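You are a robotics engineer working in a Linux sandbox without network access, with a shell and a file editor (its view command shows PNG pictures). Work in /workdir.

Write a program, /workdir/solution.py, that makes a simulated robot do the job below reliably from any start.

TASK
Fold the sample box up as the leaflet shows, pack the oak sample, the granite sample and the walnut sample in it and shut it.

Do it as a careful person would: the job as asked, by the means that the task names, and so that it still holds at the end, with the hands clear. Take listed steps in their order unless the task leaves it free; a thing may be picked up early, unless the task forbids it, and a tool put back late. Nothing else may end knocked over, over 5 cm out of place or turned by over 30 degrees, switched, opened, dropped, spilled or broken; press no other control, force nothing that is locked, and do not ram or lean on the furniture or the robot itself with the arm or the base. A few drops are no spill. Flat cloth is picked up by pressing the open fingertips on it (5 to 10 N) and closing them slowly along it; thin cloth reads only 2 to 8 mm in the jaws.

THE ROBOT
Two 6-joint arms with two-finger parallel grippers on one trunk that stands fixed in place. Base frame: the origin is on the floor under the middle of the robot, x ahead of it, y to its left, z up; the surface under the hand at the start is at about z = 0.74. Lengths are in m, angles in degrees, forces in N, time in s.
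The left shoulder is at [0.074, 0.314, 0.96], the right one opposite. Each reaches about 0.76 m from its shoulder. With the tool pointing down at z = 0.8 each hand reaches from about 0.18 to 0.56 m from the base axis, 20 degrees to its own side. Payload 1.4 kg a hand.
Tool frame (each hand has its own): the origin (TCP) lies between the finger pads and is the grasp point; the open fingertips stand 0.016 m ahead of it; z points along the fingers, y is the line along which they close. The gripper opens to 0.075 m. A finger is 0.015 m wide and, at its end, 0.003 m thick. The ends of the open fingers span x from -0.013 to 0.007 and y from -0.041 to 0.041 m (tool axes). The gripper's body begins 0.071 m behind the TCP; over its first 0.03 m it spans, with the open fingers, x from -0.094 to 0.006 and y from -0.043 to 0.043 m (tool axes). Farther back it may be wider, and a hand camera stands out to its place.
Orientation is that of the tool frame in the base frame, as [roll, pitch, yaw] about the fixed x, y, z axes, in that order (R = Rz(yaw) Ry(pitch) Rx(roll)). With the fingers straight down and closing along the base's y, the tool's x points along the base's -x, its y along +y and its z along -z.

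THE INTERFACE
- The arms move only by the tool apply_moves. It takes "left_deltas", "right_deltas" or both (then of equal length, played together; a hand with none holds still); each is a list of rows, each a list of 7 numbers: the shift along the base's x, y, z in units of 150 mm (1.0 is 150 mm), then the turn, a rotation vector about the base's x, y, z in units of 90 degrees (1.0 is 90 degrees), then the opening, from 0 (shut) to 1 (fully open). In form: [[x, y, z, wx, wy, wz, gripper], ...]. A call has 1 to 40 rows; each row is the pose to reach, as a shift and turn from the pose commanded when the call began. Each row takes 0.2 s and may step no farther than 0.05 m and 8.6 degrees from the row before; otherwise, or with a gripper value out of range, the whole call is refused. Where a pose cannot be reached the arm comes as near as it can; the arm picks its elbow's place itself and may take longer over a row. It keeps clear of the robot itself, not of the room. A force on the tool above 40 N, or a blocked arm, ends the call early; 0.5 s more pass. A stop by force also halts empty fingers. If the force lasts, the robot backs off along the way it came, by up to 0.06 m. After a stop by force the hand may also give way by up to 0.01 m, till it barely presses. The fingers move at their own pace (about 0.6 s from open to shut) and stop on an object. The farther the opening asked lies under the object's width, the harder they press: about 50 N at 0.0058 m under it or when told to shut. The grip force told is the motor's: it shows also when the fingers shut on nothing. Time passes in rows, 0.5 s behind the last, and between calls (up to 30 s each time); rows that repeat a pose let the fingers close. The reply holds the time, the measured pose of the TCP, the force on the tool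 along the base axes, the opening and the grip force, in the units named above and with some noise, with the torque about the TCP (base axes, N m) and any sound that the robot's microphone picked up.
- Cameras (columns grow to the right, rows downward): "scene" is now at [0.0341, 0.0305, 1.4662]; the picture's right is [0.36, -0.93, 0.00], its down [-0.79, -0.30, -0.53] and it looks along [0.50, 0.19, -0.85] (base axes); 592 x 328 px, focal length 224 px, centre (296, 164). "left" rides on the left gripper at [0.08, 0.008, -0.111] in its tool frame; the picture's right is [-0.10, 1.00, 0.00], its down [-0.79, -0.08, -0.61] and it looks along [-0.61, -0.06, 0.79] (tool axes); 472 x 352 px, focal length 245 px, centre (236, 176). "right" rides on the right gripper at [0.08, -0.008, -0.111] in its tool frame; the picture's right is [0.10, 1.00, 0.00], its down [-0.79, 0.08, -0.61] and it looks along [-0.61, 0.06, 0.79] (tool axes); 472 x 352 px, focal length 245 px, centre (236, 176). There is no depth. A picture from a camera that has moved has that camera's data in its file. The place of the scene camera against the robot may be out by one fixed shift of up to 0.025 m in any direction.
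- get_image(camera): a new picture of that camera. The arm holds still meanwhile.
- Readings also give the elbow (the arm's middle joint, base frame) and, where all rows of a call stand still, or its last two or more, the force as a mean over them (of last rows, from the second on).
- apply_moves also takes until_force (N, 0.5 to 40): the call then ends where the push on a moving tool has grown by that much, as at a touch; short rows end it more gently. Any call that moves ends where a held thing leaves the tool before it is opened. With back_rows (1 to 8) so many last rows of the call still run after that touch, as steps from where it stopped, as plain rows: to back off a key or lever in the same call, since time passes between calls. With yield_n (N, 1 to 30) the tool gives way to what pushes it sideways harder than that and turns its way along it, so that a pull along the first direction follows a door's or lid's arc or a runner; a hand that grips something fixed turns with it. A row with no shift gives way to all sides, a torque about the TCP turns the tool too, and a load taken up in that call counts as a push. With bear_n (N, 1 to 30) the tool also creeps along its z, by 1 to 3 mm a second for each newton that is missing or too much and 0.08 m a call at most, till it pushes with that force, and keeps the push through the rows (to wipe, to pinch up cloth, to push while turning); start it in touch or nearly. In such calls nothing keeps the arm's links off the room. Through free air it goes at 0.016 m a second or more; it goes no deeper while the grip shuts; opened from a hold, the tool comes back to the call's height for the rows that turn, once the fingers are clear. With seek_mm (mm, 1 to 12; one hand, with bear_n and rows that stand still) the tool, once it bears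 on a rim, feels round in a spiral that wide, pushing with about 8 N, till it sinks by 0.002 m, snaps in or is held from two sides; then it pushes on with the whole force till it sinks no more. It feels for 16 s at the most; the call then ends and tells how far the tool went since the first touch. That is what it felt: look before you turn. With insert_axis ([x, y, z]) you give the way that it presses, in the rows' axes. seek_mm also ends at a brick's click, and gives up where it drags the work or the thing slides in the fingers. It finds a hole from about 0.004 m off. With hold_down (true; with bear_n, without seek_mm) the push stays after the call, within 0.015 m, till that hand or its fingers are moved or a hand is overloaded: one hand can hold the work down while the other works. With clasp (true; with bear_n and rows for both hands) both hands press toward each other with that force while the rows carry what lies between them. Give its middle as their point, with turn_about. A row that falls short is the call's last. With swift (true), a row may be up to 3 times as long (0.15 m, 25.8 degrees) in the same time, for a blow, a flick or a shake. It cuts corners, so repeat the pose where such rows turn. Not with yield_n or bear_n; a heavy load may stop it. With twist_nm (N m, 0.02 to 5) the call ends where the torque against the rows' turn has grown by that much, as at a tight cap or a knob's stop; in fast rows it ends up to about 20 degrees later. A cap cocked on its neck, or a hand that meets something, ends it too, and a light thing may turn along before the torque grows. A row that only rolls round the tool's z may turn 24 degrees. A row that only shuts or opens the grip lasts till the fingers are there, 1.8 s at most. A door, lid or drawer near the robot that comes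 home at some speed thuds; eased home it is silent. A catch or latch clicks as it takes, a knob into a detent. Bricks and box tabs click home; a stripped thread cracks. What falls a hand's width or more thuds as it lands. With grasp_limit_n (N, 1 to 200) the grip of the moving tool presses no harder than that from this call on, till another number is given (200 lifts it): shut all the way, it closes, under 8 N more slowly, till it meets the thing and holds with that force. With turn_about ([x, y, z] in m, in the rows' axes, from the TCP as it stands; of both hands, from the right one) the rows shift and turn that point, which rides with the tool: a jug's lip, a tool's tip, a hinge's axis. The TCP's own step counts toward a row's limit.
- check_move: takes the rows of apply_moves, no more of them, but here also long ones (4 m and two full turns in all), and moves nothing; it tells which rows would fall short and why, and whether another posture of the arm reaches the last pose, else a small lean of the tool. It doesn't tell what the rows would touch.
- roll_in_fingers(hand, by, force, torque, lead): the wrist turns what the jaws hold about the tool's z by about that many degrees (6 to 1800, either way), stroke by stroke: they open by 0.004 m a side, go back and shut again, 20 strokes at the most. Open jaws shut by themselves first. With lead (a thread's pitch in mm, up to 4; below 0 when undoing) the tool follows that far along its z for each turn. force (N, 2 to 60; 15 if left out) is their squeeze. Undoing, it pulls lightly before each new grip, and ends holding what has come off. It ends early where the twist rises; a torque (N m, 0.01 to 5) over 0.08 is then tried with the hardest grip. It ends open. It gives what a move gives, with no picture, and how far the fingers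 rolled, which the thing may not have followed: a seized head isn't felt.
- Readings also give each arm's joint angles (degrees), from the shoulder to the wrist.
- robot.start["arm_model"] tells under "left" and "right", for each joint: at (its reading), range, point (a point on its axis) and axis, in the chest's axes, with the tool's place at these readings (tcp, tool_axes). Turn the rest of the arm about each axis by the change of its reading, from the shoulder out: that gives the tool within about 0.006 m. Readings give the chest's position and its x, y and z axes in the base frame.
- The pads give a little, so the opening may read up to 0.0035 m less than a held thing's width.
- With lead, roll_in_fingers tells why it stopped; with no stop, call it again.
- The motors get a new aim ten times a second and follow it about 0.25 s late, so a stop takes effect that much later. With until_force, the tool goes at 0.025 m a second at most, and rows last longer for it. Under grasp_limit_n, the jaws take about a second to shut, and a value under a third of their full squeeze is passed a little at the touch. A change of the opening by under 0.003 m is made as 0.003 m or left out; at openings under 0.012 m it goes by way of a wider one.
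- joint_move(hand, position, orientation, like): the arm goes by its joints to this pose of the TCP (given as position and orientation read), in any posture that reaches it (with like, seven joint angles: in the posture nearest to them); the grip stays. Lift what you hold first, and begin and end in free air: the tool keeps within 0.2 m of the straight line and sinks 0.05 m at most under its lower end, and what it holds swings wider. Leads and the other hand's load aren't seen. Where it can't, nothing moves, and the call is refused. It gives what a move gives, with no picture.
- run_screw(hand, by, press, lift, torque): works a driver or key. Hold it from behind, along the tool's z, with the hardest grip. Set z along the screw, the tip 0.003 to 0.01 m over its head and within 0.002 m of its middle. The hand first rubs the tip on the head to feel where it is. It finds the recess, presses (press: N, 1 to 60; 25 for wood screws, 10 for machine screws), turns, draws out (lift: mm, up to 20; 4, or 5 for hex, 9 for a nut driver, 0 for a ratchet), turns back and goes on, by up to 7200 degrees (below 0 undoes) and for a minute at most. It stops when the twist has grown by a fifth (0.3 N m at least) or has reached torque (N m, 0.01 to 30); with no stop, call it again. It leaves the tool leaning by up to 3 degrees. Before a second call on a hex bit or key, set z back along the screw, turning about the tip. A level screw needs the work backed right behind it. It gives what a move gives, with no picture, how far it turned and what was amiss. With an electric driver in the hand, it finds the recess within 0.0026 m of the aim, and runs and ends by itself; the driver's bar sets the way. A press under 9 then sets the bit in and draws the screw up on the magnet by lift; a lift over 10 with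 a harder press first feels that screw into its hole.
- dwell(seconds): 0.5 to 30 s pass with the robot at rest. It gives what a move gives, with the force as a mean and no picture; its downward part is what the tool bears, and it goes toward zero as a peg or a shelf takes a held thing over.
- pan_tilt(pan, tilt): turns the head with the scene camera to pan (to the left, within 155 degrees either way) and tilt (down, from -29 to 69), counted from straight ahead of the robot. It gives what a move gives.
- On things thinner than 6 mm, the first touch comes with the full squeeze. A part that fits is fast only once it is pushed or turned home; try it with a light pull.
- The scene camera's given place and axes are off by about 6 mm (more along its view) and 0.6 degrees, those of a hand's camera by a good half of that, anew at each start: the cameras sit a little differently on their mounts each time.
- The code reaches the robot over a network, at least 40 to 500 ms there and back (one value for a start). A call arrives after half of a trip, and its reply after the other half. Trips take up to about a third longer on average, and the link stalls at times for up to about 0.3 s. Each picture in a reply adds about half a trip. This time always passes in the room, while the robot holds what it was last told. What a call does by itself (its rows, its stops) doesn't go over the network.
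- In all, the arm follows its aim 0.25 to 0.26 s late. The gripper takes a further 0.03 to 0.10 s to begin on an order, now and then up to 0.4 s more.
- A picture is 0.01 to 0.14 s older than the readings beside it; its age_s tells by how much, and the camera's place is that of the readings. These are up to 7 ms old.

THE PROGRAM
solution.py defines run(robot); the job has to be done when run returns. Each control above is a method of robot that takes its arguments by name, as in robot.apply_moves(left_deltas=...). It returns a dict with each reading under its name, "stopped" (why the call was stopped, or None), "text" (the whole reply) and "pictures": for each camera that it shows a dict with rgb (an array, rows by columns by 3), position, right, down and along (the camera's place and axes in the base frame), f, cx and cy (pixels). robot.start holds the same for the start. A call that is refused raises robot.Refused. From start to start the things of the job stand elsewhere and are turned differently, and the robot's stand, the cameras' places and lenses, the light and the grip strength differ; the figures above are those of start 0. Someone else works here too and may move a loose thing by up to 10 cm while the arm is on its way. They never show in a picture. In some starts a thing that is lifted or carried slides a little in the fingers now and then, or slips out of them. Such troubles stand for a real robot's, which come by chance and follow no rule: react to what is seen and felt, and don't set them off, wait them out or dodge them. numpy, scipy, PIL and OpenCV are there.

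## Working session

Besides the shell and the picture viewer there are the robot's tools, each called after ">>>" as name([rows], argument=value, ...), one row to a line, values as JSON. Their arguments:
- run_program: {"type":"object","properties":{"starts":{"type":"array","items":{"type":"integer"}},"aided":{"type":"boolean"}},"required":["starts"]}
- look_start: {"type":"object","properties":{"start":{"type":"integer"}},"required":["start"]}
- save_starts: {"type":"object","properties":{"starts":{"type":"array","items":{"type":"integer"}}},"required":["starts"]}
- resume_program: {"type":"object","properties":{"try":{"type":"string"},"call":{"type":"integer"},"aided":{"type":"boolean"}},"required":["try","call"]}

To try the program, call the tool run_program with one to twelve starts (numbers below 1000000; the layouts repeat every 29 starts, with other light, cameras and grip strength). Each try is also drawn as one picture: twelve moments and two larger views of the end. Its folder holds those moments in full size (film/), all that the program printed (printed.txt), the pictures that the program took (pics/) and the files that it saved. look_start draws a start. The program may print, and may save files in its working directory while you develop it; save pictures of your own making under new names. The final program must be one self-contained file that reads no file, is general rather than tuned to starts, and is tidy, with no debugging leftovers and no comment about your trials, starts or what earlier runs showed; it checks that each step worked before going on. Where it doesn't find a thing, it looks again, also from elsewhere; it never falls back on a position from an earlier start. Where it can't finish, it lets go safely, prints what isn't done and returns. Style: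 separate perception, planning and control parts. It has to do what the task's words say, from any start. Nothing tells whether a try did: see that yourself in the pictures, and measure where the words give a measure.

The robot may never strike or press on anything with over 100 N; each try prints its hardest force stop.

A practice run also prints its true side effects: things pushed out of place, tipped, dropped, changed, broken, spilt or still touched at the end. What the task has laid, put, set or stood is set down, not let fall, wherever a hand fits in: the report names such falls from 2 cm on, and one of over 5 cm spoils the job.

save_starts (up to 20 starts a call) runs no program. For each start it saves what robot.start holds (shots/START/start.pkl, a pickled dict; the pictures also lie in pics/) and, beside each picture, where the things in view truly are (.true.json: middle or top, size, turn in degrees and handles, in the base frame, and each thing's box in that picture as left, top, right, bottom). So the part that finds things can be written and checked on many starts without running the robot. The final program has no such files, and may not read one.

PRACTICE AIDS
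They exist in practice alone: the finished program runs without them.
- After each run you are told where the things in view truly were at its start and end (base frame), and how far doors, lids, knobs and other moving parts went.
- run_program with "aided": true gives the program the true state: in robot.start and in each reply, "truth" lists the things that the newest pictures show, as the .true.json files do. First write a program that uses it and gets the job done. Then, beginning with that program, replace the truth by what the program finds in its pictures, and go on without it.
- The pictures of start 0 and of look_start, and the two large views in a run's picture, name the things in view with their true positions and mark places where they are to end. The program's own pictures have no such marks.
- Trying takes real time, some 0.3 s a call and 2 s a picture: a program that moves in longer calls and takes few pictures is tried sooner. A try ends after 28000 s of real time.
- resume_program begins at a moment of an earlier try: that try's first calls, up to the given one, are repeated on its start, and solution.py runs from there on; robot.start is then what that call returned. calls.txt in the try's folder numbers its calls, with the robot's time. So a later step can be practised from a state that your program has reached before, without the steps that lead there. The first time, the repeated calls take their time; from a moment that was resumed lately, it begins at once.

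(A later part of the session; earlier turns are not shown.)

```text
truly, at the end (base frame, m): sample box middle [0.332, -0.173, 0.741], turned 7.0 degrees; oak sample middle [0.391, -0.163, 0.752], turned -175.0 degrees; sample box inside top [0.332, -0.171, 0.743], turned 7.0 degrees; granite sample middle [0.338, -0.178, 0.752], turned -174.0 degrees; walnut sample middle [0.276, -0.195, 0.752], turned -173.0 degrees; sample box wall top middle [0.34, -0.246, 0.791], turned to 89.2 degrees (shut 90.0, open 0.0); sample box left front ear middle [0.268, -0.254, 0.766], turned to 89.6 degrees (shut 90.0, open 0.0); orange work t-shirt middle [0.334, 0.121, 0.751], its own corners (two of the hem, then the upper outer ends) [[0.292, 0.28, 0.749], [0.388, 0.276, 0.749], [0.427, 0.175, 0.765], [0.236, 0.178, 0.75]], the middle of its top edge [0.339, 0.304, 0.742], 28% lying open; sample box front wall middle [0.341, -0.249, 0.766], turned to 89.4 degrees (shut 90.0, open 0.0); sample box inner wall middle [0.34, -0.242, 0.767], turned to 89.9 degrees (shut 90.0, open 0.0); sample box lid flap middle [0.339, -0.237, 0.764], turned to 84.7 degrees (shut 90.0, open 0.0); sample box left side middle [0.231, -0.184, 0.766], turned to 89.7 degrees (shut 90.0, open 0.0); sample box left lid wing middle [0.235, -0.179, 0.768], turned to 90.4 degrees (shut 90.0, open 0.0); sample box lid middle [0.331, -0.166, 0.787], turned to 95.0 degrees (shut 90.0, open 0.0); sample box right side middle [0.433, -0.161, 0.766], turned to 89.7 degrees (shut 90.0, open 0.0); sample box left back ear middle [0.25, -0.108, 0.766], turned to 89.4 degrees (shut 90.0, open 0.0)
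truly, parts that move: sample box left front ear turns from 90 (shut) to 0 (open) degrees: -0 at the start, -7.4 to 160.6 on the way, 89.6 at the end; sample box front wall turns from 90 (shut) to 0 (open) degrees: -0 at the start, -0.3 to 90.9 on the way, 89.4 at the end; sample box left side turns from 90 (shut) to 0 (open) degrees: 0 at the start, 0 to 92.5 on the way, 89.7 at the end; sample box wall top turns from 90 (shut) to 0 (open) degrees: -0 at the start, -0.4 to 98.2 on the way, 89.2 at the end; sample box inner wall turns from 90 (shut) to 0 (open) degrees: -0 at the start, -0.6 to 109.7 on the way, 89.9 at the end; sample box left back ear turns from 90 (shut) to 0 (open) degrees: 0 at the start, -7.5 to 159.5 on the way, 89.4 at the end; sample box back wall turns from 90 (shut) to 0 (open) degrees: -0 at the start, -0.2 to 90.5 on the way, 87.6 at the end; sample box right front ear turns from 90 (shut) to 0 (open) degrees: -0 at the start, -8 to 161.8 on the way, 89.6 at the end
Trying again, because a flap does not stay up.

start 230: the program ran to its end; ended at 1270 s after 648 calls; force stops 0; side effects: none; picture: runs/112_start230/film.png
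truly, at the start (base frame, m): sample box middle [0.412, -0.265, 0.741], turned -101.0 degrees; oak sample middle [0.589, 0.229, 0.758], turned -180.0 degrees; sample box inside top [0.414, -0.265, 0.743], turned -101.0 degrees; granite sample middle [0.59, 0.123, 0.758], turned -180.0 degrees; walnut sample middle [0.591, 0.017, 0.758], turned -180.0 degrees; sample box left front ear middle [0.334, -0.122, 0.741], turned to -0.0 degrees (shut 90.0, open 0.0); sample box front wall middle [0.313, -0.247, 0.741], turned to -0.0 degrees (shut 90.0, open 0.0); sample box left side middle [0.435, -0.141, 0.741], turned to 0.0 degrees (shut 90.0, open 0.0); sample box wall top middle [0.285, -0.242, 0.741], turned to -0.0 degrees (shut 90.0, open 0.0); sample box inner wall middle [0.258, -0.237, 0.741], turned to -0.0 degrees (shut 90.0, open 0.0); sample box left back ear middle [0.534, -0.16, 0.741], turned to 0.0 degrees (shut 90.0, open 0.0); sample box back wall middle [0.512, -0.284, 0.741], turned to -0.0 degrees (shut 90.0, open 0.0); sample box right front ear middle [0.289, -0.37, 0.741], turned to -0.0 degrees (shut 90.0, open 0.0); sample box right side middle [0.389, -0.389, 0.741], turned to 0.0 degrees (shut 90.0, open 0.0); orange work t-shirt middle [0.337, 0.173, 0.751], its own corners (two of the hem, then the upper outer ends) [[0.292, 0.33, 0.749], [0.384, 0.33, 0.75], [0.437, 0.228, 0.75], [0.236, 0.228, 0.75]], the middle of its top edge [0.337, 0.356, 0.742], 28% lying open; sample box right back ear middle [0.488, -0.407, 0.741], turned to 0.0 degrees (shut 90.0, open 0.0)
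truly, at the end (base frame, m): sample box middle [0.33, -0.16, 0.741], turned 5.0 degrees; walnut sample middle [0.277, -0.159, 0.752], turned -175.0 degrees; orange work t-shirt middle [0.337, 0.173, 0.751], its own corners (two of the hem, then the upper outer ends) [[0.292, 0.33, 0.749], [0.384, 0.33, 0.75], [0.437, 0.228, 0.75], [0.236, 0.228, 0.75]], the middle of its top edge [0.337, 0.356, 0.742], 28% lying open; sample box wall top middle [0.337, -0.233, 0.791], turned to 89.3 degrees (shut 90.0, open 0.0); sample box front wall middle [0.337, -0.236, 0.766], turned to 89.4 degrees (shut 90.0, open 0.0); sample box inner wall middle [0.336, -0.229, 0.767], turned to 89.8 degrees (shut 90.0, open 0.0); sample box lid flap middle [0.336, -0.225, 0.767], turned to 85.9 degrees (shut 90.0, open 0.0); sample box left side middle [0.229, -0.169, 0.766], turned to 89.7 degrees (shut 90.0, open 0.0); sample box left lid wing middle [0.233, -0.164, 0.77], turned to 90.1 degrees (shut 90.0, open 0.0); sample box lid middle [0.33, -0.153, 0.789], turned to 93.8 degrees (shut 90.0, open 0.0); sample box right side middle [0.431, -0.151, 0.766], turned to 90.2 degrees (shut 90.0, open 0.0); sample box back wall middle [0.323, -0.082, 0.766], turned to 87.5 degrees (shut 90.0, open 0.0)
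truly, parts that move: sample box left front ear turns from 90 (shut) to 0 (open) degrees: -0 at the start, -13.6 to 160.3 on the way, 89.6 at the end; sample box front wall turns from 90 (shut) to 0 (open) degrees: -0 at the start, -0.1 to 91.8 on the way, 89.4 at the end; sample box left side turns from 90 (shut) to 0 (open) degrees: 0 at the start, 0 to 96.8 on the way, 89.7 at the end; sample box wall top turns from 90 (shut) to 0 (open) degrees: -0 at the start, -0.6 to 98.4 on the way, 89.3 at the end; sample box inner wall turns from 90 (shut) to 0 (open) degrees: -0 at the start, -0.8 to 108 on the way, 89.8 at the end; sample box left back ear turns from 90 (shut) to 0 (open) degrees: 0 at the start, -13.7 to 160 on the way, 89.4 at the end; sample box back wall turns from 90 (shut) to 0 (open) degrees: -0 at the start, -0.4 to 90.5 on the way, 87.5 at the end; sample box right front ear turns from 90 (shut) to 0 (open) degrees: -0 at the start, -9.4 to 165.4 on the way, 89.6 at the end

start 231: the program ran to its end; ended at 1707 s after 762 calls; force stops 0; side effects: none; picture: runs/112_start231/film.png
truly, at the start (base frame, m): sample box middle [0.447, -0.283, 0.741], turned -88.0 degrees; oak sample middle [0.526, 0.248, 0.758], turned -179.0 degrees; sample box inside top [0.449, -0.283, 0.743], turned -88.0 degrees; granite sample middle [0.528, 0.142, 0.758], turned -179.0 degrees; walnut sample middle [0.529, 0.036, 0.758], turned -179.0 degrees; sample box left front ear middle [0.34, -0.161, 0.741], turned to -0.0 degrees (shut 90.0, open 0.0); sample box front wall middle [0.346, -0.287, 0.741], turned to -0.0 degrees (shut 90.0, open 0.0); sample box wall top middle [0.318, -0.288, 0.741], turned to -0.0 degrees (shut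 90.0, open 0.0); sample box inner wall middle [0.291, -0.289, 0.741], turned to -0.0 degrees (shut 90.0, open 0.0); sample box left side middle [0.443, -0.157, 0.741], turned to 0.0 degrees (shut 90.0, open 0.0); sample box right front ear middle [0.349, -0.413, 0.741], turned to -0.0 degrees (shut 90.0, open 0.0); sample box left back ear middle [0.543, -0.154, 0.741], turned to 0.0 degrees (shut 90.0, open 0.0); sample box back wall middle [0.548, -0.28, 0.741], turned to -0.0 degrees (shut 90.0, open 0.0); sample box right side middle [0.452, -0.409, 0.741], turned to 0.0 degrees (shut 90.0, open 0.0); orange work t-shirt middle [0.337, 0.123, 0.751], its own corners (two of the hem, then the upper outer ends) [[0.292, 0.28, 0.749], [0.384, 0.28, 0.75], [0.437, 0.178, 0.75], [0.236, 0.178, 0.75]], the middle of its top edge [0.337, 0.306, 0.742], 28% lying open; sample box left lid wing middle [0.643, -0.16, 0.741], turned to 0.0 degrees (shut 90.0, open 0.0)
truly, at the end (base frame, m): sample box middle [0.354, -0.157, 0.741], turned 5.0 degrees; oak sample middle [0.413, -0.151, 0.752], turned -177.0 degrees; walnut sample middle [0.296, -0.158, 0.752], turned -176.0 degrees; orange work t-shirt middle [0.337, 0.123, 0.751], its own corners (two of the hem, then the upper outer ends) [[0.292, 0.28, 0.749], [0.384, 0.28, 0.75], [0.437, 0.178, 0.75], [0.236, 0.178, 0.75]], the middle of its top edge [0.337, 0.306, 0.742], 28% lying open; sample box wall top middle [0.36, -0.231, 0.791], turned to 89.1 degrees (shut 90.0, open 0.0); sample box front wall middle [0.36, -0.234, 0.766], turned to 89.4 degrees (shut 90.0, open 0.0); sample box inner wall middle [0.359, -0.227, 0.767], turned to 90.0 degrees (shut 90.0, open 0.0); sample box lid flap middle [0.359,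 -0.222, 0.767], turned to 85.8 degrees (shut 90.0, open 0.0); sample box right front ear middle [0.432, -0.224, 0.766], turned to 89.6 degrees (shut 90.0, open 0.0); sample box left side middle [0.252, -0.166, 0.766], turned to 89.7 degrees (shut 90.0, open 0.0); sample box left lid wing middle [0.256, -0.161, 0.77], turned to 89.6 degrees (shut 90.0, open 0.0); sample box lid middle [0.353, -0.15, 0.789], turned to 93.9 degrees (shut 90.0, open 0.0); sample board middle [0.527, 0.142, 0.744], turned -179.0 degrees; sample box right lid wing middle [0.451, -0.145, 0.77], turned to 87.9 degrees (shut 90.0, open 0.0); sample box right side middle [0.455, -0.149, 0.766], turned to 90.0 degrees (shut 90.0, open 0.0); sample box back wall middle [0.347, -0.08, 0.766], turned to 87.5 degrees (shut 90.0, open 0.0)
truly, parts that move: sample box left front ear turns from 90 (shut) to 0 (open) degrees: -0 at the start, -7.9 to 160.2 on the way, 89.6 at the end; sample box front wall turns from 90 (shut) to 0 (open) degrees: -0 at the start, -0 to 96.8 on the way, 89.4 at the end; sample box wall top turns from 90 (shut) to 0 (open) degrees: -0 at the start, -0.1 to 97 on the way, 89.1 at the end; sample box inner wall turns from 90 (shut) to 0 (open) degrees: -0 at the start, -0.2 to 109.6 on the way, 90 at the end; sample box left side turns from 90 (shut) to 0 (open) degrees: 0 at the start, 0 to 95.2 on the way, 89.7 at the end; sample box right front ear turns from 90 (shut) to 0 (open) degrees: -0 at the start, -5.6 to 164.9 on the way, 89.6 at the end; sample box left back ear turns from 90 (shut) to 0 (open) degrees: 0 at the start, -8.1 to 160.3 on the way, 89.4 at the end; sample box back wall turns from 90 (shut) to 0 (open) degrees: -0 at the start, -0.3 to 90.5 on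 the way, 87.5 at the end

start 232: the program ran to its end; ended at 3705 s after 2364 calls; force stops 6, the hardest at 40 N; side effects: sample walnut was dropped, not set down; walnut sample was let fall 16 cm into its place; picture: runs/112_start232/film.png
truly, at the start (base frame, m): sample box middle [0.408, -0.082, 0.742], turned -97.0 degrees; oak sample middle [0.595, 0.387, 0.76], turned 175.0 degrees; sample box inside top [0.409, -0.083, 0.744], turned -97.0 degrees; granite sample middle [0.586, 0.281, 0.76], turned 175.0 degrees; walnut sample middle [0.577, 0.175, 0.759], turned 175.0 degrees; sample box wall top middle [0.28, -0.066, 0.742], turned to -0.0 degrees (shut 90.0, open 0.0); sample box inner wall middle [0.252, -0.062, 0.743], turned to -0.0 degrees (shut 90.0, open 0.0); sample box front wall middle [0.307, -0.069, 0.742], turned to -0.0 degrees (shut 90.0, open 0.0); sample box left front ear middle [0.322, 0.056, 0.744], turned to 1.6 degrees (shut 90.0, open 0.0); sample box right front ear middle [0.29, -0.194, 0.742], turned to -0.0 degrees (shut 90.0, open 0.0); sample box left side middle [0.424, 0.043, 0.743], turned to 0.1 degrees (shut 90.0, open 0.0); orange work t-shirt middle [0.387, 0.223, 0.751], its own corners (two of the hem, then the upper outer ends) [[0.342, 0.38, 0.749], [0.434, 0.38, 0.75], [0.487, 0.278, 0.75], [0.286, 0.278, 0.75]], the middle of its top edge [0.387, 0.406, 0.742], 28% lying open; sample box right side middle [0.391, -0.207, 0.742], turned to 0.0 degrees (shut 90.0, open 0.0); sample box back wall middle [0.508, -0.095, 0.742], turned to 0.0 degrees (shut 90.0, open 0.0); sample box left back ear middle [0.524, 0.03, 0.743], turned to -0.0 degrees (shut 90.0, open 0.0); sample box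 right back ear middle [0.491, -0.22, 0.742], turned to 0.0 degrees (shut 90.0, open 0.0)
truly, at the end (base frame, m): sample box middle [0.355, -0.166, 0.741], turned 3.0 degrees; oak sample middle [0.413, -0.156, 0.752], turned 2.0 degrees; sample box inside top [0.355, -0.165, 0.743], turned 3.0 degrees; granite sample middle [0.351, -0.163, 0.752], turned 3.0 degrees; walnut sample middle [0.524, 0.201, 0.761], turned -166.0 degrees; sample box lid flap middle [0.341, 0.063, 0.872], turned to 65.0 degrees (shut 90.0, open 0.0); orange work t-shirt middle [0.388, 0.219, 0.752], its own corners (two of the hem, then the upper outer ends) [[0.343, 0.379, 0.747], [0.438, 0.376, 0.75], [0.485, 0.272, 0.75], [0.289, 0.276, 0.75]], the middle of its top edge [0.39, 0.396, 0.742], 26% lying open; sample box wall top middle [0.359, -0.24, 0.791], turned to 88.4 degrees (shut 90.0, open 0.0); sample box front wall middle [0.36, -0.243, 0.766], turned to 89.4 degrees (shut 90.0, open 0.0); sample box inner wall middle [0.359, -0.236, 0.767], turned to 90.8 degrees (shut 90.0, open 0.0); sample box left lid wing middle [0.249, -0.005, 0.828], turned to 91.0 degrees (shut 90.0, open 0.0); sample box lid middle [0.345, 0.009, 0.811], turned to -0.2 degrees (shut 90.0, open 0.0); sample box left side middle [0.254, -0.172, 0.766], turned to 90.6 degrees (shut 90.0, open 0.0); sample box right lid wing middle [0.442, 0.006, 0.828], turned to 89.8 degrees (shut 90.0, open 0.0); sample board middle [0.597, 0.25, 0.746], turned 178.0 degrees; sample box right side middle [0.456, -0.16, 0.766], turned to 91.2 degrees (shut 90.0, open 0.0)
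truly, parts that move: sample box wall top turns from 90 (shut) to 0 (open) degrees: -0 at the start, -0.7 to 97.8 on the way, 88.4 at the end; sample box inner wall turns from 90 (shut) to 0 (open) degrees: -0 at the start, -0.8 to 107.9 on the way, 90.8 at the end; sample box front wall turns from 90 (shut) to 0 (open) degrees: -0 at the start, -0 to 92.6 on the way, 89.4 at the end; sample box left front ear turns from 90 (shut) to 0 (open) degrees: 1.6 at the start, -7.8 to 157 on the way, 89.6 at the end; sample box right front ear turns from 90 (shut) to 0 (open) degrees: -0 at the start, -4.2 to 161.3 on the way, 89.6 at the end; sample box left side turns from 90 (shut) to 0 (open) degrees: 0.1 at the start, -1 to 91.6 on the way, 90.6 at the end; sample box right side turns from 90 (shut) to 0 (open) degrees: 0 at the start, 0 to 102.7 on the way, 91.2 at the end; sample box back wall turns from 90 (shut) to 0 (open) degrees: 0 at the start, -1.2 to 90.5 on the way, 35.3 at the end
Trying again, because a flap does not stay up.
Trying again, because the walnut sample does not get into the tray.
Trying again, because the walnut sample does not get into the tray.
Stopped because the walnut sample is nowhere to be seen. Not done: packing the walnut sample, shutting the lid.

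start 233: the program ran to its end; ended at 1503 s after 782 calls; force stops 0; side effects: none; picture: runs/112_start233/film.png
truly, at the start (base frame, m): sample box middle [0.466, -0.3, 0.741], turned -102.0 degrees; oak sample middle [0.679, 0.131, 0.758], turned -180.0 degrees; sample box inside top [0.468, -0.301, 0.743], turned -102.0 degrees; granite sample middle [0.68, 0.025, 0.758], turned -180.0 degrees; walnut sample middle [0.68, -0.081, 0.758], turned -180.0 degrees; sample box inner wall middle [0.313, -0.267, 0.741], turned to -0.0 degrees (shut 90.0, open 0.0); sample box wall top middle [0.34, -0.273, 0.741], turned to -0.0 degrees (shut 90.0, open 0.0); sample box front wall middle [0.367, -0.279, 0.741], turned to -0.0 degrees (shut 90.0, open 0.0); sample box left front ear middle [0.392, -0.155, 0.741], turned to -0.0 degrees (shut 90.0, open 0.0); sample box left side middle [0.493, -0.177, 0.741], turned to 0.0 degrees (shut 90.0, open 0.0); sample box right front ear middle [0.339, -0.402, 0.741], turned to -0.0 degrees (shut 90.0, open 0.0); sample box right side middle [0.44, -0.424, 0.741], turned to 0.0 degrees (shut 90.0, open 0.0); sample box back wall middle [0.565, -0.321, 0.741], turned to -0.0 degrees (shut 90.0, open 0.0); sample box left back ear middle [0.591, -0.198, 0.741], turned to 0.0 degrees (shut 90.0, open 0.0); orange work t-shirt middle [0.437, 0.073, 0.751], its own corners (two of the hem, then the upper outer ends) [[0.392, 0.23, 0.749], [0.484, 0.23, 0.75], [0.537, 0.128, 0.75], [0.336, 0.128, 0.75]], the middle of its top edge [0.437, 0.256, 0.742], 28% lying open; sample box right back ear middle [0.538, -0.444, 0.741], turned to 0.0 degrees (shut 90.0, open 0.0)
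truly, at the end (base frame, m): sample box inside top [0.335, -0.207, 0.743], turned 0.0 degrees; walnut sample middle [0.278, -0.193, 0.752], turned -180.0 degrees; sample box wall top middle [0.335, -0.282, 0.791], turned to 89.0 degrees (shut 90.0, open 0.0); sample box front wall middle [0.335, -0.285, 0.766], turned to 89.4 degrees (shut 90.0, open 0.0); sample box inner wall middle [0.335, -0.278, 0.767], turned to 90.2 degrees (shut 90.0, open 0.0); sample box lid flap middle [0.335, -0.274, 0.767], turned to 85.8 degrees (shut 90.0, open 0.0); sample box lid middle [0.335, -0.201, 0.789], turned to 93.9 degrees (shut 90.0, open 0.0); sample box left side middle [0.233, -0.209, 0.766], turned to 89.7 degrees (shut 90.0, open 0.0); sample box left lid wing middle [0.238, -0.204, 0.77], turned to 90.4 degrees (shut 90.0, open 0.0); sample box right side middle [0.436, -0.208, 0.766], turned to 90.9 degrees (shut 90.0, open 0.0); orange work t-shirt middle [0.437, 0.073, 0.751], its own corners (two of the hem, then the upper outer ends) [[0.392, 0.23, 0.749], [0.484, 0.23, 0.75], [0.537, 0.128, 0.75], [0.336, 0.128, 0.75]], the middle of its top edge [0.437, 0.256, 0.742], 28% lying open; sample box back wall middle [0.335, -0.131, 0.766], turned to 87.5 degrees (shut 90.0, open 0.0)
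truly, parts that move: sample box inner wall turns from 90 (shut) to 0 (open) degrees: -0 at the start, -0 to 109.6 on the way, 90.2 at the end; sample box wall top turns from 90 (shut) to 0 (open) degrees: -0 at the start, -0 to 98 on the way, 89 at the end; sample box front wall turns from 90 (shut) to 0 (open) degrees: -0 at the start, -0 to 90.9 on the way, 89.4 at the end; sample box left front ear turns from 90 (shut) to 0 (open) degrees: -0 at the start, -16.6 to 161.6 on the way, 89.6 at the end; sample box left side turns from 90 (shut) to 0 (open) degrees: 0 at the start, 0 to 96.9 on the way, 89.7 at the end; sample box right front ear turns from 90 (shut) to 0 (open) degrees: -0 at the start, -9.4 to 165.3 on the way, 89.6 at the end; sample box right side turns from 90 (shut) to 0 (open) degrees: 0 at the start, 0 to 106.4 on the way, 90.9 at the end; sample box back wall turns from 90 (shut) to 0 (open) degrees: -0 at the start, -0.6 to 90.5 on the way, 87.5 at the end

start 234: the program ran to its end; ended at 1909 s after 914 calls; force stops 0; side effects: none; picture: runs/112_start234/film.png
truly, at the start (base frame, m): sample box middle [0.454, -0.297, 0.741], turned -126.0 degrees; oak sample middle [0.657, 0.135, 0.758], turned -178.0 degrees; sample box inside top [0.456, -0.298, 0.743], turned -126.0 degrees; granite sample middle [0.661, 0.029, 0.758], turned -178.0 degrees; walnut sample middle [0.665, -0.077, 0.758], turned -178.0 degrees; sample box inner wall middle [0.328, -0.204, 0.741], turned to -0.0 degrees (shut 90.0, open 0.0); sample box wall top middle [0.35, -0.22, 0.741], turned to -0.0 degrees (shut 90.0, open 0.0); sample box front wall middle [0.373, -0.236, 0.741], turned to -0.0 degrees (shut 90.0, open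 0.0); sample box right front ear middle [0.297, -0.337, 0.741], turned to -0.0 degrees (shut 90.0, open 0.0); sample box left front ear middle [0.447, -0.134, 0.741], turned to -0.0 degrees (shut 90.0, open 0.0); sample box right side middle [0.379, -0.398, 0.741], turned to 0.0 degrees (shut 90.0, open 0.0); sample box left side middle [0.529, -0.195, 0.741], turned to 0.0 degrees (shut 90.0, open 0.0); sample box back wall middle [0.536, -0.357, 0.741], turned to -0.0 degrees (shut 90.0, open 0.0); sample box right back ear middle [0.461, -0.458, 0.741], turned to 0.0 degrees (shut 90.0, open 0.0); sample box left back ear middle [0.61, -0.255, 0.741], turned to 0.0 degrees (shut 90.0, open 0.0); orange work t-shirt middle [0.437, 0.073, 0.751], its own corners (two of the hem, then the upper outer ends) [[0.392, 0.23, 0.749], [0.484, 0.23, 0.75], [0.537, 0.128, 0.75], [0.336, 0.128, 0.75]], the middle of its top edge [0.437, 0.256, 0.742], 28% lying open
truly, at the end (base frame, m): sample box inside top [0.339, -0.215, 0.743], turned 1.0 degrees; sample box wall top middle [0.34, -0.291, 0.791], turned to 88.9 degrees (shut 90.0, open 0.0); sample box front wall middle [0.34, -0.294, 0.766], turned to 89.4 degrees (shut 90.0, open 0.0); sample box inner wall middle [0.34, -0.287, 0.767], turned to 90.3 degrees (shut 90.0, open 0.0); sample box lid flap middle [0.34, -0.282, 0.765], turned to 85.3 degrees (shut 90.0, open 0.0); sample box lid middle [0.339, -0.21, 0.788], turned to 94.4 degrees (shut 90.0, open 0.0); sample box left side middle [0.237, -0.218, 0.766], turned to 89.7 degrees (shut 90.0, open 0.0); sample box left lid wing middle [0.242, -0.214, 0.769], turned to 90.2 degrees (shut 90.0, open 0.0); sample box right side middle [0.44, -0.216, 0.766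], turned to 90.7 degrees (shut 90.0, open 0.0); orange work t-shirt middle [0.437, 0.073, 0.751], its own corners (two of the hem, then the upper outer ends) [[0.392, 0.23, 0.749], [0.484, 0.23, 0.75], [0.537, 0.128, 0.75], [0.336, 0.128, 0.75]], the middle of its top edge [0.437, 0.256, 0.742], 28% lying open; sample box back wall middle [0.338, -0.139, 0.766], turned to 87.5 degrees (shut 90.0, open 0.0)
truly, parts that move: sample box inner wall turns from 90 (shut) to 0 (open) degrees: -0 at the start, -0 to 110 on the way, 90.3 at the end; sample box wall top turns from 90 (shut) to 0 (open) degrees: -0 at the start, -0 to 98.1 on the way, 88.9 at the end; sample box front wall turns from 90 (shut) to 0 (open) degrees: -0 at the start, -0.1 to 91.6 on the way, 89.4 at the end; sample box right front ear turns from 90 (shut) to 0 (open) degrees: -0 at the start, -8.8 to 165.3 on the way, 89.6 at the end; sample box left front ear turns from 90 (shut) to 0 (open) degrees: -0 at the start, -12.3 to 161.5 on the way, 89.6 at the end; sample box right side turns from 90 (shut) to 0 (open) degrees: 0 at the start, 0 to 94.9 on the way, 90.7 at the end; sample box left side turns from 90 (shut) to 0 (open) degrees: 0 at the start, 0 to 97.6 on the way, 89.7 at the end; sample box back wall turns from 90 (shut) to 0 (open) degrees: -0 at the start, -0.1 to 90.5 on the way, 87.5 at the end
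Trying again, because the lid does not stay shut.
Trying again, because the lid does not stay shut.

start 235: the program ran to its end; ended at 1372 s after 669 calls; force stops 0; side effects: none; picture: runs/112_start235/film.png
truly, at the start (base frame, m): sample box middle [0.443, -0.255, 0.741], turned -110.0 degrees; oak sample middle [0.553, 0.227, 0.758], turned 178.0 degrees; sample box inside top [0.445, -0.255, 0.743], turned -110.0 degrees; granite sample middle [0.549, 0.121, 0.758], turned 178.0 degrees; walnut sample middle [0.544, 0.015, 0.758], turned 178.0 degrees; sample box wall top middle [0.322, -0.21, 0.741], turned to -0.0 degrees (shut 90.0, open 0.0); sample box front wall middle [0.349, -0.22, 0.741], turned to -0.0 degrees (shut 90.0, open 0.0); sample box inner wall middle [0.297, -0.2, 0.741], turned to -0.0 degrees (shut 90.0, open 0.0); sample box left front ear middle [0.391, -0.101, 0.741], turned to -0.0 degrees (shut 90.0, open 0.0); sample box right front ear middle [0.304, -0.337, 0.741], turned to -0.0 degrees (shut 90.0, open 0.0); sample box left side middle [0.487, -0.137, 0.741], turned to 0.0 degrees (shut 90.0, open 0.0); sample box right side middle [0.4, -0.373, 0.741], turned to 0.0 degrees (shut 90.0, open 0.0); sample box back wall middle [0.538, -0.29, 0.741], turned to -0.0 degrees (shut 90.0, open 0.0); orange work t-shirt middle [0.337, 0.173, 0.751], its own corners (two of the hem, then the upper outer ends) [[0.292, 0.33, 0.749], [0.384, 0.33, 0.75], [0.437, 0.228, 0.75], [0.236, 0.228, 0.75]], the middle of its top edge [0.337, 0.356, 0.742], 28% lying open; sample box left back ear middle [0.582, -0.172, 0.741], turned to 0.0 degrees (shut 90.0, open 0.0); sample box right back ear middle [0.494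, -0.408, 0.741], turned to 0.0 degrees (shut 90.0, open 0.0)
truly, at the end (base frame, m): walnut sample middle [0.271, -0.171, 0.752], turned -175.0 degrees; orange work t-shirt middle [0.337, 0.173, 0.751], its own corners (two of the hem, then the upper outer ends) [[0.292, 0.33, 0.749], [0.384, 0.33, 0.75], [0.437, 0.228, 0.75], [0.236, 0.228, 0.75]], the middle of its top edge [0.337, 0.356, 0.742], 28% lying open; sample box wall top middle [0.334, -0.241, 0.791], turned to 89.3 degrees (shut 90.0, open 0.0); sample box front wall middle [0.335, -0.244, 0.766], turned to 89.4 degrees (shut 90.0, open 0.0); sample box inner wall middle [0.334, -0.237, 0.767], turned to 89.9 degrees (shut 90.0, open 0.0); sample box lid flap middle [0.333, -0.233, 0.765], turned to 85.0 degrees (shut 90.0, open 0.0); sample box left side middle [0.226, -0.178, 0.766], turned to 89.7 degrees (shut 90.0, open 0.0); sample box left lid wing middle [0.23, -0.173, 0.769], turned to 89.9 degrees (shut 90.0, open 0.0); sample box lid middle [0.326, -0.161, 0.788], turned to 94.7 degrees (shut 90.0, open 0.0); sample box right lid wing middle [0.423, -0.153, 0.769], turned to 90.7 degrees (shut 90.0, open 0.0); sample box right side middle [0.428, -0.158, 0.766], turned to 90.3 degrees (shut 90.0, open 0.0); sample box back wall middle [0.319, -0.09, 0.766], turned to 87.5 degrees (shut 90.0, open 0.0); sample board middle [0.568, 0.125, 0.744], turned 168.0 degrees
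truly, parts that move: sample box wall top turns from 90 (shut) to 0 (open) degrees: -0 at the start, -0.6 to 98.3 on the way, 89.3 at the end; sample box front wall turns from 90 (shut) to 0 (open) degrees: -0 at the start, -0 to 90.8 on the way, 89.4 at the end; sample box inner wall turns from 90 (shut) to 0 (open) degrees: -0 at the start, -0.8 to 109 on the way, 89.9 at the end; sample box left front ear turns from 90 (shut) to 0 (open) degrees: -0 at the start, -13 to 158.9 on the way, 89.6 at the end; sample box right front ear turns from 90 (shut) to 0 (open) degrees: -0 at the start, -8.3 to 163.4 on the way, 89.6 at the end; sample box left side turns from 90 (shut) to 0 (open) degrees: 0 at the start, 0 to 94.2 on the way, 89.7 at the end; sample box right side turns from 90 (shut) to 0 (open) degrees: 0 at the start, 0 to 91.7 on the way, 90.3 at the end; sample box back wall turns from 90 (shut) to 0 (open) degrees: -0 at the start, -0.4 to 90.5 on the way, 87.5 at the end
```

```bash
cd /workdir; md5sum solution.py; for r in 229 232 234; do echo == $r; ls runs/112_start$r/pics | grep png | sed 's/.png//; s/_right/r/; s/_left/l/; s/_scene/S/' | sort -n | awk -v r=$r '{n=$0+0; if ((r==229&&n>760)||(r==232&&n>880&&n<1400)||(r==234&&n>660)) printf "%s ",$0}'; echo; done
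```

```text
fe11c384e7954184f1266975d945c0cc  solution.py
== 229
763r 766r 770r 776r 779r 782r 788r 791r 794r 803r 806r 811l 814l 817l 830r 833r 837l 840l 843l 850l 859r 863l 866l 869l 876l 884r 888l 892r 896l 907r 910r 914l 921l 929r 932r 947r 950r 
== 232
886r 889r 892r 898r 901r 904r 914r 917r 921l 924l 927l 930l 933l 940l 948r 952l 955l 958l 961l 969l 977r 981l 984l 987l 990l 993l 1008r 1011r 1015l 1019l 1022l 1025l 1028l 1031l 1035r 1038r 1041r 1045l 1049r 1053l 1057r 1060r 1063r 1067l 1070l 1074r 1077r 1080r 1084l 1094l 1097l 1100l 1103l 1106l 1109l 1113r 1117l 1121r 1124r 1127r 1131l 1134l 1137l 1140l 1144r 1147r 1150r 1154l 1158r 1162l 1165l 1170r 1173r 1176r 1180l 1183l 1186l 1189l 1192l 1195l 1198l 1202r 1205r 1208r 1212l 1216r 1220l 1224r 1227r 1230r 1234l 1237l 1241r 1245r 1248r 1252l 1261l 1264l 1267l 1270l 1273l 1276l 1280r 1283r 1286r 1290l 1293l 1296l 1300r 1303r 1306r 1310l 1313l 1317r 1320r 1323r 1327l 1337l 1340l 1343l 1346l 1349l 1353r 1356r 1359r 1363l 1367r 1371l 1375r 1378r 1381r 1385l 1388l 1392r 1395r 1398r 
== 234
663r 666r 670l 673l 676l 683l 691r 695l 698l 708l 711l 714l 721l 729r 733l 738r 742l 746r 749r 758r 761r 764r 771r 779r 782r 796r 799r 802r 817r 820r 823r 837r 840r 843r 858r 861r 865r 868r 871r 886r 889r 892r 906r 909r 912r 927r 930r 933r 947r 950r 954r 957r 960r 975r 978r 
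```

View /workdir/runs/112_start229/film.png

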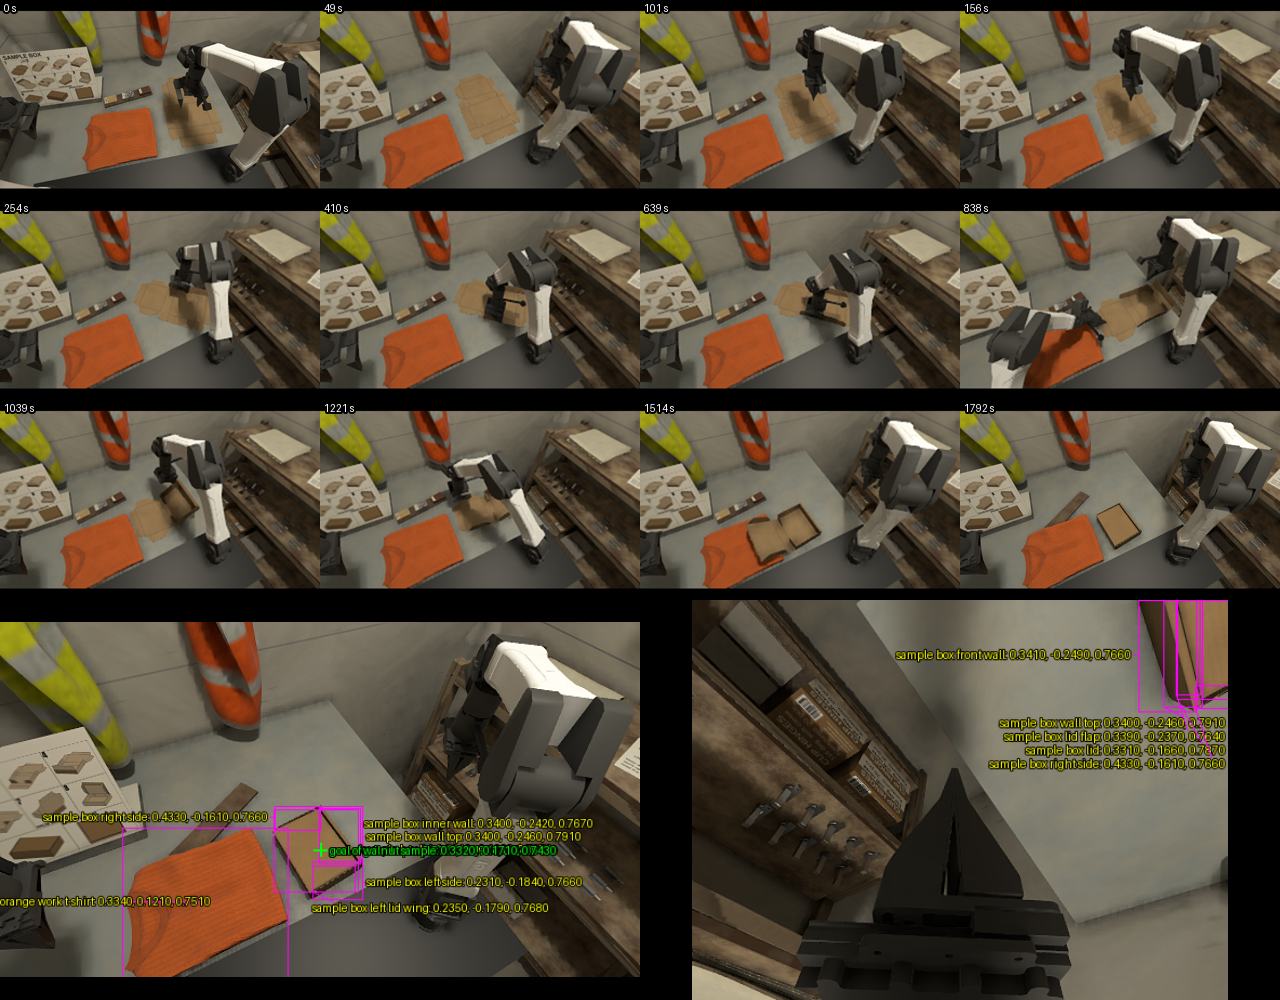

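View /workdir/runs/112_start232/film.png

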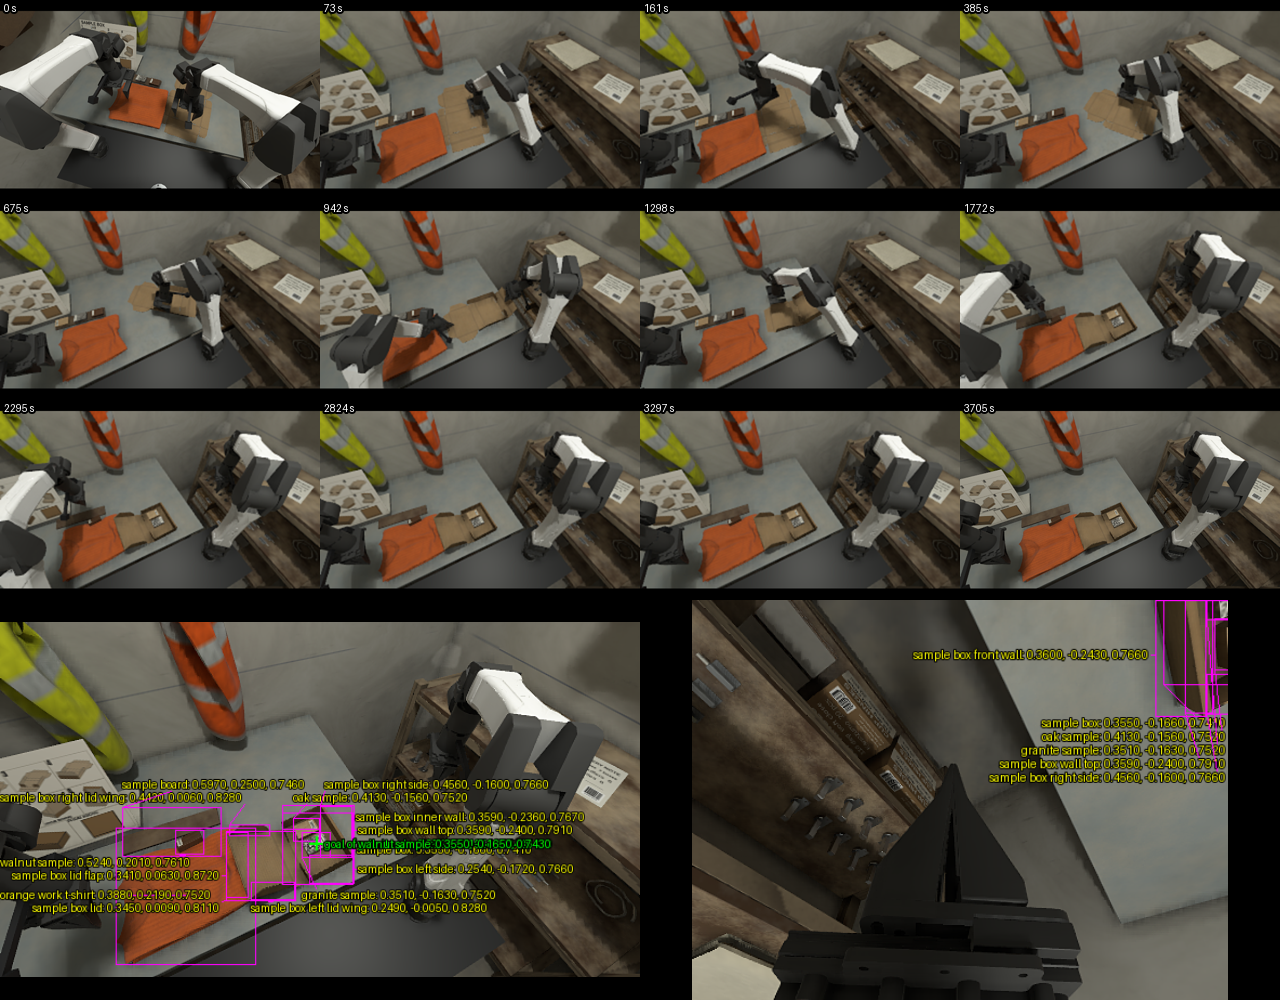

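```bash
cd /workdir && md5sum solution.py && ls | head -80 && wc -l prog/*.py
```

```text
fe11c384e7954184f1266975d945c0cc  solution.py
__pycache__
dbg.py
exp
last.sh
mk.sh
mont.py
pics
prog
prog_074
prog_083
prog_085
prog_092
prog_099
prog_100
prog_103
prog_110
prog_112
resume.pkl
rs.sh
runs
shots
solution.py
src
start0
tab.py
v
   294 prog/p1_geo.py
   425 prog/p2_see.py
   113 prog/p3_samples.py
   678 prog/p4_plan.py
   280 prog/p5_ctl.py
   539 prog/p6_job.py
  2329 total
```

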